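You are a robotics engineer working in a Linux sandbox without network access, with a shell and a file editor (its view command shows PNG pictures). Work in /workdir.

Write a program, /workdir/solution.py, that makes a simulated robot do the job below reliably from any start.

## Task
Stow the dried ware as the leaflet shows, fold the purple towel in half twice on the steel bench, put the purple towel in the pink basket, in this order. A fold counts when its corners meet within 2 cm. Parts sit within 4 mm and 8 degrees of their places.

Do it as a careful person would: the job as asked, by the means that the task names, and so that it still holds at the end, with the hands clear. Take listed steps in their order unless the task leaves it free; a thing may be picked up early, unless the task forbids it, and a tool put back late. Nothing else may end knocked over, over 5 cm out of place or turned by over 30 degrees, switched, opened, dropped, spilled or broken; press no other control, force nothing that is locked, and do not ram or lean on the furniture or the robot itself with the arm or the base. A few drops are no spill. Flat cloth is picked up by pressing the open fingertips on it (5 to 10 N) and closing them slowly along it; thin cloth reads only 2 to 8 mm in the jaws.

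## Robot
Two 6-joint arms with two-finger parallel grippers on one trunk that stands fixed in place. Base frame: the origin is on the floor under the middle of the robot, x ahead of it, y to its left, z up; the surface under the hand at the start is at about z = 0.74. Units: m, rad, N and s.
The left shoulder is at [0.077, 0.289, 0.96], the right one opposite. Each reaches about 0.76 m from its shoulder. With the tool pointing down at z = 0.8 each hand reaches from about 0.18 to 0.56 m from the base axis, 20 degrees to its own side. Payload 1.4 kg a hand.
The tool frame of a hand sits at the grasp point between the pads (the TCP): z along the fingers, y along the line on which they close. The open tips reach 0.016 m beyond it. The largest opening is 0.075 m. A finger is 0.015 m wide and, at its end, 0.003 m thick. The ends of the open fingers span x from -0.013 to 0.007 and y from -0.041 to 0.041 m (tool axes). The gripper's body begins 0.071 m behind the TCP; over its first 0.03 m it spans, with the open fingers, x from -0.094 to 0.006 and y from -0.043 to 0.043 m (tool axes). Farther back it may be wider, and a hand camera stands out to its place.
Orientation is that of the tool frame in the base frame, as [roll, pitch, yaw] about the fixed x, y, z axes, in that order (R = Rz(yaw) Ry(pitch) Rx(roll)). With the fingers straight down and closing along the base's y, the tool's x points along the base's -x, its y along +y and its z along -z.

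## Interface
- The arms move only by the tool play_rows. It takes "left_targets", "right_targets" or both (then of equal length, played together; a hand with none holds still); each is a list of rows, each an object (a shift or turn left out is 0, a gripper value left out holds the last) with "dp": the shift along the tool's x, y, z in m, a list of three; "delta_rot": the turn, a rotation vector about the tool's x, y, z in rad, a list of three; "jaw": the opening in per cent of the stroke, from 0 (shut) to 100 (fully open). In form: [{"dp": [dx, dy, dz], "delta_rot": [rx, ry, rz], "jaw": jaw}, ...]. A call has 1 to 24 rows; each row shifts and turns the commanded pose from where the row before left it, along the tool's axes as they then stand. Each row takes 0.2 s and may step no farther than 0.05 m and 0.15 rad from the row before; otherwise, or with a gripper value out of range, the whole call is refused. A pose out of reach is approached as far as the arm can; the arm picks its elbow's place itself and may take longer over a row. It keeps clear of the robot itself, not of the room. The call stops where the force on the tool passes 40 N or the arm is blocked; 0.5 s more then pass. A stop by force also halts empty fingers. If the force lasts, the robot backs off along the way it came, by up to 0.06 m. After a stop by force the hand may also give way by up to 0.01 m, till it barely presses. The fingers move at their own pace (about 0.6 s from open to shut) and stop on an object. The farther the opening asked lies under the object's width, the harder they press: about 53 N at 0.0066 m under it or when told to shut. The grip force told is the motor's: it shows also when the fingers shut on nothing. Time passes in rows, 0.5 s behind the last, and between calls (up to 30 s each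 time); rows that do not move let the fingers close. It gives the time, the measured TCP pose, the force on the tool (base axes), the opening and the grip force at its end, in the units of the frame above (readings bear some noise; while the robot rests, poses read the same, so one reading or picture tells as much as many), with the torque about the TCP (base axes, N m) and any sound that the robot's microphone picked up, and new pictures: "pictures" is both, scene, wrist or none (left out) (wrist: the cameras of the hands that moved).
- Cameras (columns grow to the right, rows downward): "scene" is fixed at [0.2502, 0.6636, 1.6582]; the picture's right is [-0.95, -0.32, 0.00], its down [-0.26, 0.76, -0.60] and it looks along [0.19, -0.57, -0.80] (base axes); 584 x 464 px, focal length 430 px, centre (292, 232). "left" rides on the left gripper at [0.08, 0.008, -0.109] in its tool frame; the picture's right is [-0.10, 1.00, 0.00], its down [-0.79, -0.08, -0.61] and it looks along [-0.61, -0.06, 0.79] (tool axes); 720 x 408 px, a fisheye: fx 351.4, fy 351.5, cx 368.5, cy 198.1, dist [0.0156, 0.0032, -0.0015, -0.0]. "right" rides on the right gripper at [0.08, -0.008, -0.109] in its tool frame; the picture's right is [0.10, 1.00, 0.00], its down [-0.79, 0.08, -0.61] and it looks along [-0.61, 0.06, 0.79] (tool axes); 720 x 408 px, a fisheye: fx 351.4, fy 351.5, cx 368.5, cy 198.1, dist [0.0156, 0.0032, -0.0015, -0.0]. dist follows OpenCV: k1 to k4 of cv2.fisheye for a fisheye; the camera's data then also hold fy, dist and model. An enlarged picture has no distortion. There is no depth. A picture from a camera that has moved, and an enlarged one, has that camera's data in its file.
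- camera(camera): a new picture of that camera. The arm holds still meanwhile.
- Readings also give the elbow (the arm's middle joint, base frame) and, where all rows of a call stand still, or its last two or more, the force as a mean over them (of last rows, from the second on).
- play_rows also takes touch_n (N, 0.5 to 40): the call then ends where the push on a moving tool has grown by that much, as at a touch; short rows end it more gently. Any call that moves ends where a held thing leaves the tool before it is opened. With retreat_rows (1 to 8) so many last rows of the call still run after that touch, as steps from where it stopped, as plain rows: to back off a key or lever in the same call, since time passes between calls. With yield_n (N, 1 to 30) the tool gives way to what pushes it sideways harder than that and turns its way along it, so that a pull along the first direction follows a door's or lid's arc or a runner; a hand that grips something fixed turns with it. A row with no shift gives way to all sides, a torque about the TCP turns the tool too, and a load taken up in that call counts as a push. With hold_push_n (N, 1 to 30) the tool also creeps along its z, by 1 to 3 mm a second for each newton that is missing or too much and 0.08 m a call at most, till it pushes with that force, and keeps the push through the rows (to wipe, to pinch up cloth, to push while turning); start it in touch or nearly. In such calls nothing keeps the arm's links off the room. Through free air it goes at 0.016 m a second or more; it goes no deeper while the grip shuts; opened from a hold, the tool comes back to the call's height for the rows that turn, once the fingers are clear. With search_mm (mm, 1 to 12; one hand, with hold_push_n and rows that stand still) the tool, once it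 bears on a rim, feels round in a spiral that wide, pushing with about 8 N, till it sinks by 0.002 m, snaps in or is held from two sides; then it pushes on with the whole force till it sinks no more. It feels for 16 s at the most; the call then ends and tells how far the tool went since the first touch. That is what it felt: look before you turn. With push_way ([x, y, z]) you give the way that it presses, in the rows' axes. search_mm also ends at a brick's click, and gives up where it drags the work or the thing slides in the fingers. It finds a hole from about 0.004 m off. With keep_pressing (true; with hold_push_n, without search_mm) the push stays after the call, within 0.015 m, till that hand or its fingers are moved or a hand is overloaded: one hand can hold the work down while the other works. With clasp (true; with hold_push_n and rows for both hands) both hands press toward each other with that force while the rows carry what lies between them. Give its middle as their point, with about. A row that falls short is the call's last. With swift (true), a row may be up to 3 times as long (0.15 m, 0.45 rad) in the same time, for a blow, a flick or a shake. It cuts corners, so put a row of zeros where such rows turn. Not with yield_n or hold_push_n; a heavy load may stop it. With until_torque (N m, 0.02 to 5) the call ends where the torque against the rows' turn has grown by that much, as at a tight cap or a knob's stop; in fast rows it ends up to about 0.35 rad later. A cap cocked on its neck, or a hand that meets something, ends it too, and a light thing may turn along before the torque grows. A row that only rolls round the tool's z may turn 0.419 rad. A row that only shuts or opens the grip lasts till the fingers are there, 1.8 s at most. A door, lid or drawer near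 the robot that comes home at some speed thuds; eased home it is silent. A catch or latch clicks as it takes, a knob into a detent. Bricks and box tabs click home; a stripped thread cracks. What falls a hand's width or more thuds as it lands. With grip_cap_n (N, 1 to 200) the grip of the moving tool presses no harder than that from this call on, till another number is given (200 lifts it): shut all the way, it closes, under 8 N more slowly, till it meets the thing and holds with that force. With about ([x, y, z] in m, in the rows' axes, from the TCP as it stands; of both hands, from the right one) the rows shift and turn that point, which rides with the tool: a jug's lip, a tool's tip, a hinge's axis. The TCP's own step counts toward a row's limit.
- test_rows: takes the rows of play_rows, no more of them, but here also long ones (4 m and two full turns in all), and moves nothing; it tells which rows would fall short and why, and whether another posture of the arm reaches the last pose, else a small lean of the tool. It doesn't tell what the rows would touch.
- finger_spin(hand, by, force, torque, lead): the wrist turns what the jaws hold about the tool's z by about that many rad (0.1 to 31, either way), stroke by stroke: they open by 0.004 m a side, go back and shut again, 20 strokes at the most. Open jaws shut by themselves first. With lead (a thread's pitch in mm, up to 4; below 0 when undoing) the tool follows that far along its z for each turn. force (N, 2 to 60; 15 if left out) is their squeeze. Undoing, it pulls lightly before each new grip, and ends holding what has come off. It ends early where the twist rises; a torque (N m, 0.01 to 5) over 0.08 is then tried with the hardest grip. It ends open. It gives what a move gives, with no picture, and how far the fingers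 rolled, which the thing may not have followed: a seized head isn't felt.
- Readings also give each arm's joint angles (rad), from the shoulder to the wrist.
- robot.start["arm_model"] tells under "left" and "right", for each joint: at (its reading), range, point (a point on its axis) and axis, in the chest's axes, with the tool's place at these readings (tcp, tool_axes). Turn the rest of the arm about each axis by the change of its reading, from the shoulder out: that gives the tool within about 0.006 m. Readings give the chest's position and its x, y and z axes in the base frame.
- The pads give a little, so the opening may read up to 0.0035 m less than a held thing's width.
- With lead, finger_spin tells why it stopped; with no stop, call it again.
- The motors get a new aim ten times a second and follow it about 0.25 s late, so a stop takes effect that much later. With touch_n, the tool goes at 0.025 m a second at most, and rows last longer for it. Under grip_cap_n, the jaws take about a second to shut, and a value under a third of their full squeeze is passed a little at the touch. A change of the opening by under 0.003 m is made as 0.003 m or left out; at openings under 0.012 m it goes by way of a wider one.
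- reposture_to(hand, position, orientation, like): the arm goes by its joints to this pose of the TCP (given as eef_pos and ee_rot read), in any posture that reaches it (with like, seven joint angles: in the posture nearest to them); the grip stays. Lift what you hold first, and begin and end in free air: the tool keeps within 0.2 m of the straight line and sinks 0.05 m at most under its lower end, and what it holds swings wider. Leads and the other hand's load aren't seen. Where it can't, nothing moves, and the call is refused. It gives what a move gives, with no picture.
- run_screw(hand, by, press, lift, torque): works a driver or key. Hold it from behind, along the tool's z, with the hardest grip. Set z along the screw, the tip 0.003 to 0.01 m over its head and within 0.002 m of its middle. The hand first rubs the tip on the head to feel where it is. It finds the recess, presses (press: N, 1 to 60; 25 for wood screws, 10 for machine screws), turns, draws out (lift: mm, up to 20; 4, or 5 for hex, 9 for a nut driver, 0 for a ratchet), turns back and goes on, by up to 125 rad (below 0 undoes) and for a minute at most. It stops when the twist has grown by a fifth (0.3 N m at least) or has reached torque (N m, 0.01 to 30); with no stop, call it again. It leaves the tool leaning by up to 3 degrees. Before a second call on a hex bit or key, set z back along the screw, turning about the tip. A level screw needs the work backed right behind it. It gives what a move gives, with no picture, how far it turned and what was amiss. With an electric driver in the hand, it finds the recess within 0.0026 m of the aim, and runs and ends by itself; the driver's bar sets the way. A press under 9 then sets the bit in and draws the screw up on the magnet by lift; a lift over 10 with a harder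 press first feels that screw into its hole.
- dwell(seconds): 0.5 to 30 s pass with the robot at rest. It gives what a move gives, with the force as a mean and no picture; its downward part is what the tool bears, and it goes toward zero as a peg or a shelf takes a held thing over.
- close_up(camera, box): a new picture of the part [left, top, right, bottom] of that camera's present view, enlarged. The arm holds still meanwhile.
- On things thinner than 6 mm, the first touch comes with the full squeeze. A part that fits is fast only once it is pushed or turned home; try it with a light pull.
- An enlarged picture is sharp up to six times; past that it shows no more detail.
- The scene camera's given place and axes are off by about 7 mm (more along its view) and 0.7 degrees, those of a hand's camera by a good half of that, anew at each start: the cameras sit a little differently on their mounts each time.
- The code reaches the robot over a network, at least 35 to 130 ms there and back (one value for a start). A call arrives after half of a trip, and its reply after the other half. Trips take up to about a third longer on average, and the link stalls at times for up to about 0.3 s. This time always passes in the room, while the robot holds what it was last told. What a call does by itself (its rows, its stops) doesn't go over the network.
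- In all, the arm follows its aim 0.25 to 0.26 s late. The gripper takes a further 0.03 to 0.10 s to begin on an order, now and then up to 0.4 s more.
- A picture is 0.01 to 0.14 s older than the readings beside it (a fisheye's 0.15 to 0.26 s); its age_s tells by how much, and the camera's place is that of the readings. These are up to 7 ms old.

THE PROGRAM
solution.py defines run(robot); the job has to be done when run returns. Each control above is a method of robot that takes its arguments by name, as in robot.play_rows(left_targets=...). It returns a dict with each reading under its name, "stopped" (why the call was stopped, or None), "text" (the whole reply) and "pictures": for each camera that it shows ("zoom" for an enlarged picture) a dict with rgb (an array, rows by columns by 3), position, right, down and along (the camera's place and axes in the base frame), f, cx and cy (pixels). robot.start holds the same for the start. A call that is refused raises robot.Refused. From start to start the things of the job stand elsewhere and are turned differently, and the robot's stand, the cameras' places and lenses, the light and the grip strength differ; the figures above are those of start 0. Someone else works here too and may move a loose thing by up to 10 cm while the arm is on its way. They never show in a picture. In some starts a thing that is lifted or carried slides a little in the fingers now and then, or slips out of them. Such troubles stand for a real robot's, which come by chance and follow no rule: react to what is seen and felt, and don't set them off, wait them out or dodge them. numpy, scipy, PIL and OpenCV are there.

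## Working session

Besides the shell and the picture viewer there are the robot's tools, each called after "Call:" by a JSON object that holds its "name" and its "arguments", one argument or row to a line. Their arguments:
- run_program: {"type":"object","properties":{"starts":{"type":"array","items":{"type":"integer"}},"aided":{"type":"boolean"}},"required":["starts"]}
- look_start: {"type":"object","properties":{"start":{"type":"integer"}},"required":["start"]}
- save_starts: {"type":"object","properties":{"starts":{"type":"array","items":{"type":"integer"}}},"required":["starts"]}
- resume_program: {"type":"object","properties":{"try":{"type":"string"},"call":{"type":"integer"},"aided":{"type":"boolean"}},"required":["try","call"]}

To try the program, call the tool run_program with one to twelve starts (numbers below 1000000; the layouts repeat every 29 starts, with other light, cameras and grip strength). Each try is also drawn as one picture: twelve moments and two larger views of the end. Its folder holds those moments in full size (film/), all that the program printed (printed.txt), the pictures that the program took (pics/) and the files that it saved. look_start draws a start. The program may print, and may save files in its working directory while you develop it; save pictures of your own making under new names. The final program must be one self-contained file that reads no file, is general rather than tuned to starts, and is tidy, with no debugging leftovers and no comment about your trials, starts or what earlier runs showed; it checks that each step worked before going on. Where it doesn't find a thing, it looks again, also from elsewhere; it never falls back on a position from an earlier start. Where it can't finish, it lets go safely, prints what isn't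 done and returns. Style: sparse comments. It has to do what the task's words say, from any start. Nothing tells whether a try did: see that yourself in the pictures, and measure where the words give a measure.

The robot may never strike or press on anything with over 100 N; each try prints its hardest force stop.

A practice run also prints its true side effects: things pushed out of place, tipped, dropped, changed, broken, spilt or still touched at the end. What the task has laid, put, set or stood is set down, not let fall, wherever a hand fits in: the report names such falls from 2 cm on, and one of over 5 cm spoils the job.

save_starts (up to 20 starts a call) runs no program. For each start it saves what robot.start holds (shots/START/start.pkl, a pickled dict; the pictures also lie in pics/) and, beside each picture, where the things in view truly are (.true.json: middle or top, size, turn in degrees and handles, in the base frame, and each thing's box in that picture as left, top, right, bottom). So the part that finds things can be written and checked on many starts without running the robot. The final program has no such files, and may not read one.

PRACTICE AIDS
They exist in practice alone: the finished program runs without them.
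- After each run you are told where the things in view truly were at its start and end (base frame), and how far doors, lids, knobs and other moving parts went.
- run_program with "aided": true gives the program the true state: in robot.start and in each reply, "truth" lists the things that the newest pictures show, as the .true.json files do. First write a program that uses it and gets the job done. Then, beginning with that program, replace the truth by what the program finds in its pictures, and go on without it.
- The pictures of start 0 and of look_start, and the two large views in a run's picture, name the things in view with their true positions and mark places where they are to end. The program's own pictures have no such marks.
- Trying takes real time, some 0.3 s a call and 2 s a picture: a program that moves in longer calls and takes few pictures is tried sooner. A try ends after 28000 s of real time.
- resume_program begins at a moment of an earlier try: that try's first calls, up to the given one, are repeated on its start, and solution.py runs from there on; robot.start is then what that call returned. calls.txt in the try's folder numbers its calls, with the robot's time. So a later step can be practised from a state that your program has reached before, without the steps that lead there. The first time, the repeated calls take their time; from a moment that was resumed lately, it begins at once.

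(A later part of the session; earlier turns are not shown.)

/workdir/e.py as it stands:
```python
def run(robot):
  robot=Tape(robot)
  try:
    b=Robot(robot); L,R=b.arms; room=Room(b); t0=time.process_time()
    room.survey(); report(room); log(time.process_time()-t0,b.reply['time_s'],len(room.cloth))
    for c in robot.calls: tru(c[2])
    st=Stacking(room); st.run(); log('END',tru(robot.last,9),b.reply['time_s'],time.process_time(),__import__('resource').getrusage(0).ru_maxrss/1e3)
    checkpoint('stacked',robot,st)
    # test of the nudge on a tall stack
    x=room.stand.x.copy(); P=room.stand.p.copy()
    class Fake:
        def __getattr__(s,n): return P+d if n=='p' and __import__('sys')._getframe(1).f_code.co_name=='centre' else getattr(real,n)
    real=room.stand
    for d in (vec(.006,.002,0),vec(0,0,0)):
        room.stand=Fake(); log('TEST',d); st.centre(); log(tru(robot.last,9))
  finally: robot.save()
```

```bash
cd /workdir; ls; wc -l src/*.py; cat mk.sh
```

```text
__pycache__
basin_cases.pkl
basin_views.pkl
cal1.py
cal2.py
cal3.py
cal4.py
cals.pkl
e.py
e1.py
e2.py
e3.py
e4.py
e5.py
e5lib.py
e6.py
fin.py
kin.py
l2.sh
lad.py
ladle.npy
last.sh
mk.sh
mkroom.py
mont.py
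off.py
old_g_towel.py
pics
runs
shots
solution.py
src
start0
t1.py
t10.py
t11.py
t11b.py
t12.py
t13.py
t14.py
t15.py
t16.py
t17.py
t18.py
t19.py
t2.py
t20.py
t21.py
t22.py
t23.py
t24.py
t25.py
t26.py
t27.py
t28.py
t29.py
t3.py
t30.py
t31.py
t32.py
t33.py
t34.py
t35.py
t36.py
t4.py
t5.py
t6.py
t7.py
t8.py
t9.py
tl.sh
v
v009_0.pkl
v009_1.pkl
v009_21.pkl
v009_3.pkl
var
   177 src/a_core.py
   206 src/b_arm.py
   427 src/c_sight.py
   243 src/d_room.py
   105 src/dev.py
   400 src/e_ware.py
   334 src/f_ladles.py
    79 src/g_shape.py
   341 src/g_towel.py
    55 src/x0.py
  2367 total
#!/bin/bash
# dev build: core + dev helpers + e.py
cat src/[a-h]_*.py src/dev.py ${1:-e.py} > solution.py; python3 -m py_compile solution.py
```

```bash
cd /workdir; cat src/a_core.py src/b_arm.py
```

```text
"""Stows the ware on its stand, folds the towel twice and puts it in the basket."""
from contextlib import suppress
from itertools import product

import cv2
import numpy as np
from scipy import ndimage
from scipy.optimize import least_squares
from scipy.spatial.transform import Rotation

BENCH = 0.74
TIP = 0.016
OPEN = 0.075
BOWLS, LADLES = 6, 3
UP = np.array([0.0, 0.0, 1.0])


class GiveUp(Exception):
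    """A step cannot be finished."""


    """An attempt went wrong; it may work after a new look."""


def vec(*a):
    return np.array(a, float)


def at(p, z):
    return vec(p[0], p[1], z)


def unit(v):
    v = np.asarray(v, float)
    return v / (np.linalg.norm(v, axis=-1, keepdims=True) + 1e-12)


def dist(a, b):
    return float(np.hypot(a[0] - b[0], a[1] - b[1]))


def heading(deg):
    return vec(np.cos(np.radians(deg)), np.sin(np.radians(deg)), 0)


def bearing(v):
    return float(np.degrees(np.arctan2(v[1], v[0])))


def wrap(deg):
    return (deg + 180) % 360 - 180


def turn(v):
    return cv2.Rodrigues(np.asarray(v, float).reshape(3, 1))[0]


def turn_of(R):
    return Rotation.from_matrix(R).as_rotvec()


def about(axis, deg):
    return turn(unit(axis) * np.radians(deg))


def tool(az=0.0, tilt=0.0, roll=0.0):
    """Tool axes: fingers leaning by tilt from straight down toward az, then rolled."""
    return about(UP, az) @ about((0, 1, 0), -tilt) @ about(UP, roll) @ np.diag([-1.0, 1.0, -1.0])


class Chain:
    """An arm's geometry; angles are the six real joints."""

    AXIS_AT = np.array([[0.06, 0, 0], [0.08, 0, 0], [0.08, 0, 0.264],
                        [0.325, 0, 0.324], [0.399, 0, 0.324], [0.434, 0, 0.324]])
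    TCP_AT = vec(0.5653, 0, 0.28)
    TCP_AXES = np.array([[0, 0, 1.0], [0, 1, 0], [-1, 0, 0]])
    ZERO = vec(0, 0, np.pi / 2, 0, np.pi / 2, 0)
    MASSES = ((1.3, vec(0.08, 0, 0.13)), (0.9, vec(0.2, 0, 0.315)), (0.45, vec(0.38, 0, 0.35)),
              (0.4, vec(0.42, 0, 0.325)), (0.7, vec(0.49, 0, 0.31)))

    def __init__(self, side, start):
        self.sign = s = 1 if side == "left" else -1
        self.origin = np.round(start["chest position"], 3) + vec(0, 0.3 * s, 0)
        self.axes = np.array([[0, 0, -s], [0, 1, 0], [0, 1, 0], [0, 1, 0], [0, 0, s], [-s, 0, 0]], float)
        self.range = np.delete(np.array(start["arm_model"][side]["range"]), 2, axis=0)

    def frames(self, q):
        R, t, out = np.eye(3), self.origin, []
        for point, axis, angle in zip(self.AXIS_AT, self.axes, q - self.ZERO):
            r = turn(axis * angle)
            t, R = t + R @ (point - r @ point), R @ r
            out.append((t, R))
        return out

    def pose(self, q):
        t, R = self.frames(q)[-1]
        return t + R @ self.TCP_AT, R @ self.TCP_AXES

    def load(self, q, burden=0.0):
        """Torque of the arm's weight and a mass in its hand at each joint."""
        frames, torque = self.frames(q), np.zeros(6)
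        mass, moment = burden, burden * (frames[5][0] + frames[5][1] @ self.TCP_AT)
        for i in range(5, 0, -1):
            (t, R), (m, centre) = frames[i], self.MASSES[i - 1]
            mass, moment = mass + m, moment + m * (t + R @ centre)
            lever, axis = moment - mass * (t + R @ self.AXIS_AT[i]), R @ self.axes[i]
            torque[i] = 9.81 * (axis[1] * lever[0] - axis[0] * lever[1])
        return torque

    def solve(self, p, R):
        """Joint angles for a pose, and how far (rad) the elbow is from straight; below 0: out of reach."""
        w = p - 0.1663 * R[:, 2] - 0.044 * R[:, 0] - self.origin - self.AXIS_AT[0]
        az = np.arctan2(w[1], w[0])
        out, side = vec(np.cos(az), np.sin(az), 0), vec(-np.sin(az), np.cos(az), 0)
        z = R[:, 2]
        yaw, pitch = np.arcsin(np.clip(z @ side, -1, 1)), np.arctan2(-z[2], z @ out)
        r, h = w @ out - 0.074 * np.cos(pitch) - 0.02, w[2] + 0.074 * np.sin(pitch)
        a, b, d = 0.264, 0.2522, np.hypot(r, h)
        shoulder = np.pi / 2 - np.arctan2(h, r) - np.arccos(np.clip((a * a + d * d - b * b) / (2 * a * d), -1, 1))
        elbow = np.pi + 0.2402 - np.arccos(np.clip((a * a + b * b - d * d) / (2 * a * b), -1, 1))
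        x0 = -(out * np.sin(pitch) + UP * np.cos(pitch))
        roll = np.arctan2(R[:, 0] @ np.cross(z, x0), R[:, 0] @ x0)
        q = vec(-self.sign * az, shoulder, elbow, pitch - shoulder - elbow + np.pi / 2,
                np.pi / 2 + self.sign * yaw, -self.sign * roll)
        return q, 12 * (a + b - d)


class Camera:
    """A picture with the place and axes (right, down, along) it was taken from."""

    def __init__(self, data, p=None, R=None):
        self.data, self.rgb = data, data["rgb"]
        self.p = np.array(data["position"], float) if p is None else p
        if R is None:
            u, _, v = np.linalg.svd(np.c_[data["right"], data["down"], data["along"]])
            R = u @ v
        self.R = R
        self.f = vec(data["f"], data.get("fy", data["f"]))
        self.centre = vec(data["cx"], data["cy"])
        self.dist = data.get("dist")
        self.size = vec(*self.rgb.shape[1::-1])

    def _bend(self, t):
        k, t2 = self.dist, t * t
        return t * (1 + t2 * (k[0] + t2 * (k[1] + t2 * (k[2] + t2 * k[3]))))

    def project(self, points):
        d = (np.asarray(points, float) - self.p) @ self.R
        if self.dist is None:
            return self.centre + self.f * d[..., :2] / np.maximum(d[..., 2:], 1e-4)
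        r = np.hypot(d[..., :1], d[..., 1:2]) + 1e-12
        return self.centre + self.f * d[..., :2] / r * self._bend(np.arctan2(r, d[..., 2:]))

    def rays(self, pixels):
        m = (np.asarray(pixels, float) - self.centre) / self.f
        if self.dist is None:
            return unit(np.concatenate([m, np.ones_like(m[..., :1])], -1)) @ self.R.T
        t = r = np.hypot(m[..., :1], m[..., 1:]) + 1e-12
        for _ in range(6):
            t = t + r - self._bend(t)
        return np.concatenate([m / r * np.sin(t), np.cos(t)], -1) @ self.R.T

    def on_level(self, pixels, z):
        d = self.rays(pixels)
        return self.p + d * ((z - self.p[2]) / np.minimum(d[..., 2:], -1e-3))

    def sees(self, pixels, margin=3):
        return np.all((pixels > margin) & (pixels < self.size - margin), axis=-1)


def sample(image, pixels):
    flat = np.asarray(pixels, np.float32).reshape(-1, 2)
    grid = np.r_[flat, np.zeros((-len(flat) % 512 or 512, 2), np.float32)].reshape(-1, 512, 2) - 0.5
    out = cv2.remap(image, grid[..., 0], grid[..., 1], cv2.INTER_LINEAR, borderMode=cv2.BORDER_REPLICATE)
    return out.reshape((-1,) + image.shape[2:])[:len(flat)].reshape(np.shape(pixels)[:-1] + image.shape[2:])


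class Arm:
    """One arm. All poses given to it and read from it are true ones, by its calibration."""

    # Joint offsets, shift and lean of the foot, shift and turn of the camera on its mount, sag per N m.
    MEAN = np.radians(np.r_[0, -0.4, np.zeros(8), -0.7, np.zeros(6), 0.075, 0.14, 0.45])
    SPREAD = np.r_[[0.01, 0.017, 0.017, 0.05, 0.04, 0.06], [0.015] * 3, [0.005] * 2, [0.004] * 3, [0.005] * 3,
                   np.radians([0.03, 0.06, 0.2])]

    def __init__(self, robot, side):
        self.robot, self.side = robot, side
        self.chain = Chain(side, robot.start)
        self.sign = self.chain.sign
        self.foot = self.chain.origin + Chain.AXIS_AT[0]
        self.x, self.mean, self.spread = self.MEAN.copy(), self.MEAN, self.SPREAD
        self.slack = np.zeros(6)
        self.burden = 0.0
        self.reply = robot.start
        self.aim = self.read_pose()
        cam = Camera(robot.start["pictures"][side])
        self.mount = self.aim[1].T @ (cam.p - self.aim[0]), self.aim[1].T @ cam.R

    def read_pose(self):
        return (np.array(self.reply[self.side + "_eef_pos"], float),
                Rotation.from_euler("xyz", self.reply[self.side + "_ee_rot"]).as_matrix())

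    @property
    def q(self):
        return np.delete(np.array(self.reply[self.side + "_joint angles"], float), 2)

    @property
    def gap(self):
        return self.reply[self.side + "_finger_gap"]

    @property
    def force(self):
        return np.array(self.reply[self.side + "_force"], float)

    @property
    def pose(self):
        return self.true_pose(self.q)

    @property
    def p(self):
        return self.pose[0]

    @property
    def R(self):
        return self.pose[1]

    def bent(self, load, slack):
        return self.x[:6] + np.r_[0, self.x[17:20], 0, 0] * load + slack

    def lean(self):
        return turn(np.r_[self.x[9:11], 0])

    def placed(self, p, R):
        """From the chain's frame to the room."""
        lean = self.lean()
        return self.foot + self.x[6:9] + (p - self.foot) @ lean.T, lean @ R

    def true_pose(self, q):
        return self.placed(*self.chain.pose(q + self.bent(self.chain.load(q, self.burden), self.slack)))

    def camera_in_hand(self):
        return self.mount[0] + self.x[11:14], turn(self.x[14:17]) @ self.mount[1]

    def solve(self, p, R):
        """Motor angles for a true pose, and the room (rad) left to the limits."""
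        lean = self.lean()
        q, stretch = self.chain.solve(self.foot + (p - self.foot - self.x[6:9]) @ lean, lean.T @ R)
        q = q - self.bent(self.chain.load(q, self.burden), self.slack)
        return q, min((q - self.chain.range[:, 0]).min(), (self.chain.range[:, 1] - q).min(), stretch)

    def spare(self, p, R):
        return self.solve(p, R)[1]

    def goal(self):
        """The true pose that the present command stands for."""
        return self.true_pose(self.chain.solve(*self.aim)[0])

    def azimuth(self, p):
        return bearing(np.asarray(p, float)[:2] - self.foot[:2])

    def leaned(self, p, R, spare=0.03):
        """The pose, leaned outward no more than its reach needs."""
        axis = np.cross(heading(self.azimuth(p)), UP)
        for lean in range(0, 50, 2):
            if self.spare(p, about(axis, lean) @ R) > spare:
                return p, about(axis, lean) @ R
        raise Again(f"the {self.side} hand cannot reach {np.round(p, 3)}")

    def midway(self, a, b):
        """The pose halfway between two, turned the way round that the wrist can go."""
        return (a[0] + b[0]) / 2, self.true_pose((self.solve(*a)[0] + self.solve(*b)[0]) / 2)[1]

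    def row_to(self, aim, jaw=None):
        (p0, R0), (p1, R1) = self.aim, aim
        self.aim = aim
        row = {"dp": (R0.T @ (p1 - p0)).tolist(), "delta_rot": turn_of(R0.T @ R1).tolist()}
        if jaw is not None:
            row["jaw"] = float(np.clip(jaw / OPEN * 100, 0, 100))
        return row


def steps_between(a, b, step, angle):
    return max(1, int(np.ceil(max(np.linalg.norm(b[0] - a[0]) / step,
                                  np.linalg.norm(turn_of(a[1].T @ b[1])) / angle) - 1e-6)))


def blend(a, b, t):
    return a[0] + (b[0] - a[0]) * t, a[1] @ turn(turn_of(a[1].T @ b[1]) * t)


class Robot:
    """Both arms; plays paths of true poses."""

    def __init__(self, robot):
        self.robot = robot
        self.left, self.right = self.arms = Arm(robot, "left"), Arm(robot, "right")
        self.reply = robot.start

    def take(self, reply):
        self.reply = self.left.reply = self.right.reply = reply
        return reply

    def play(self, rows, **options):
        """rows: {arm: list}. Tells whether it ended at a touch that was asked for; other stops raise Again."""
        count = len(next(iter(rows.values())))
        size = int(np.ceil(count / np.ceil(count / 24)))
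        for i in range(0, count, size):
            reply = self.take(self.robot.play_rows(
                **{arm.side + "_targets": r[i:i + size] for arm, r in rows.items()}, **options))
            stopped = reply["stopped"] or ("out of reach" if "hand out of reach" in reply["text"] else None)
            if stopped:
                for arm in rows:
                    arm.aim = arm.read_pose()
                if "as much as was asked" in stopped:
                    return True
                raise Again(stopped)
        for arm in rows:
            if "hold_push_n" in options or np.linalg.norm(arm.read_pose()[0] - arm.aim[0]) > 0.02:
                arm.aim = arm.read_pose()
        return False

    def aims(self, paths, step, angle):
        """Commands along paths {arm: [(p, R), ...]} of equal length; R None keeps the axes."""
        now, aims = {arm: arm.goal() for arm in paths}, []
        for legs in zip(*paths.values()):
            to = {arm: (np.asarray(p, float), now[arm][1] if R is None else R) for arm, (p, R) in zip(paths, legs)}
            stages = [to]
            if any(np.linalg.norm(turn_of(now[arm][1].T @ to[arm][1])) > 1.6 for arm in paths):
                stages = [{arm: arm.midway(now[arm], to[arm]) for arm in paths}, to]
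            for to in stages:
                n = max(steps_between(now[arm], to[arm], step, angle) for arm in paths)
                aims += [{arm: arm.chain.pose(arm.solve(*arm.leaned(*blend(now[arm], to[arm], (i + 1) / n)))[0])
                          for arm in paths} for i in range(n)]
                now = to
        return aims

    def can(self, paths):
        """Whether the arms can follow these paths without meeting the trunk or each other."""
        kept = {arm: arm.aim for arm in paths}
        try:
            aims = self.aims(paths, 0.035, 0.12)
            aims = aims[::-1][::int(np.ceil(len(aims) / 24))][::-1]
            rows = {arm.side + "_targets": [arm.row_to(aim[arm]) for aim in aims] for arm in paths}
            return "fall short" not in self.robot.test_rows(**rows)["text"]
        except (Again, self.robot.Refused):
            return False
        finally:
            for arm in paths:
                arm.aim = kept[arm]

    def move(self, paths, step=0.035, angle=0.12, jaw=None, rest=0, **options):
        rows = {arm: [] for arm in paths}
        for aims in self.aims(paths, step, angle):
            n = max(steps_between(arm.aim, aim, 0.049, 0.147) for arm, aim in aims.items())
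            for arm, aim in aims.items():
                rows[arm] += [arm.row_to(blend(arm.aim, aim, 1 / (n - i)), jaw) for i in range(n)]
        for arm in paths:
            rows[arm] += [{}] * rest
        return self.play(rows, **options)

    def go(self, arm, p, R=None, **options):
        return self.move({arm: [(p, R)]}, **options)

    def shift(self, arm, by, **options):
        return self.go(arm, arm.goal()[0] + by, **options)

    def trim(self, arm, p, R, within=0.001, tries=3):
        """Corrects the command till the soft joints have brought the hand to a pose."""
        for _ in range(tries):
            (at_p, at_R), (aim_p, aim_R) = arm.pose, arm.goal()
            if np.linalg.norm(p - at_p) < within and np.linalg.norm(turn_of(R @ at_R.T)) < 0.02:
                break
            self.go(arm, aim_p + p - at_p, R @ at_R.T @ aim_R, step=0.01, rest=1)

    def grip(self, arms, gap, rows=1, by=0 * UP, **options):
        """Brings the jaws to a gap, in so many even rows, while the hands shift by a little."""
        return self.play({arm: [arm.row_to((arm.aim[0] + arm.aim[1] @ arm.R.T @ by / rows, arm.aim[1]), g)
                                for g in np.linspace(arm.gap, gap, rows + 1)[1:]] for arm in arms}, **options)

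    def dwell(self, seconds=0.5):
        return self.take(self.robot.dwell(seconds=seconds))
```

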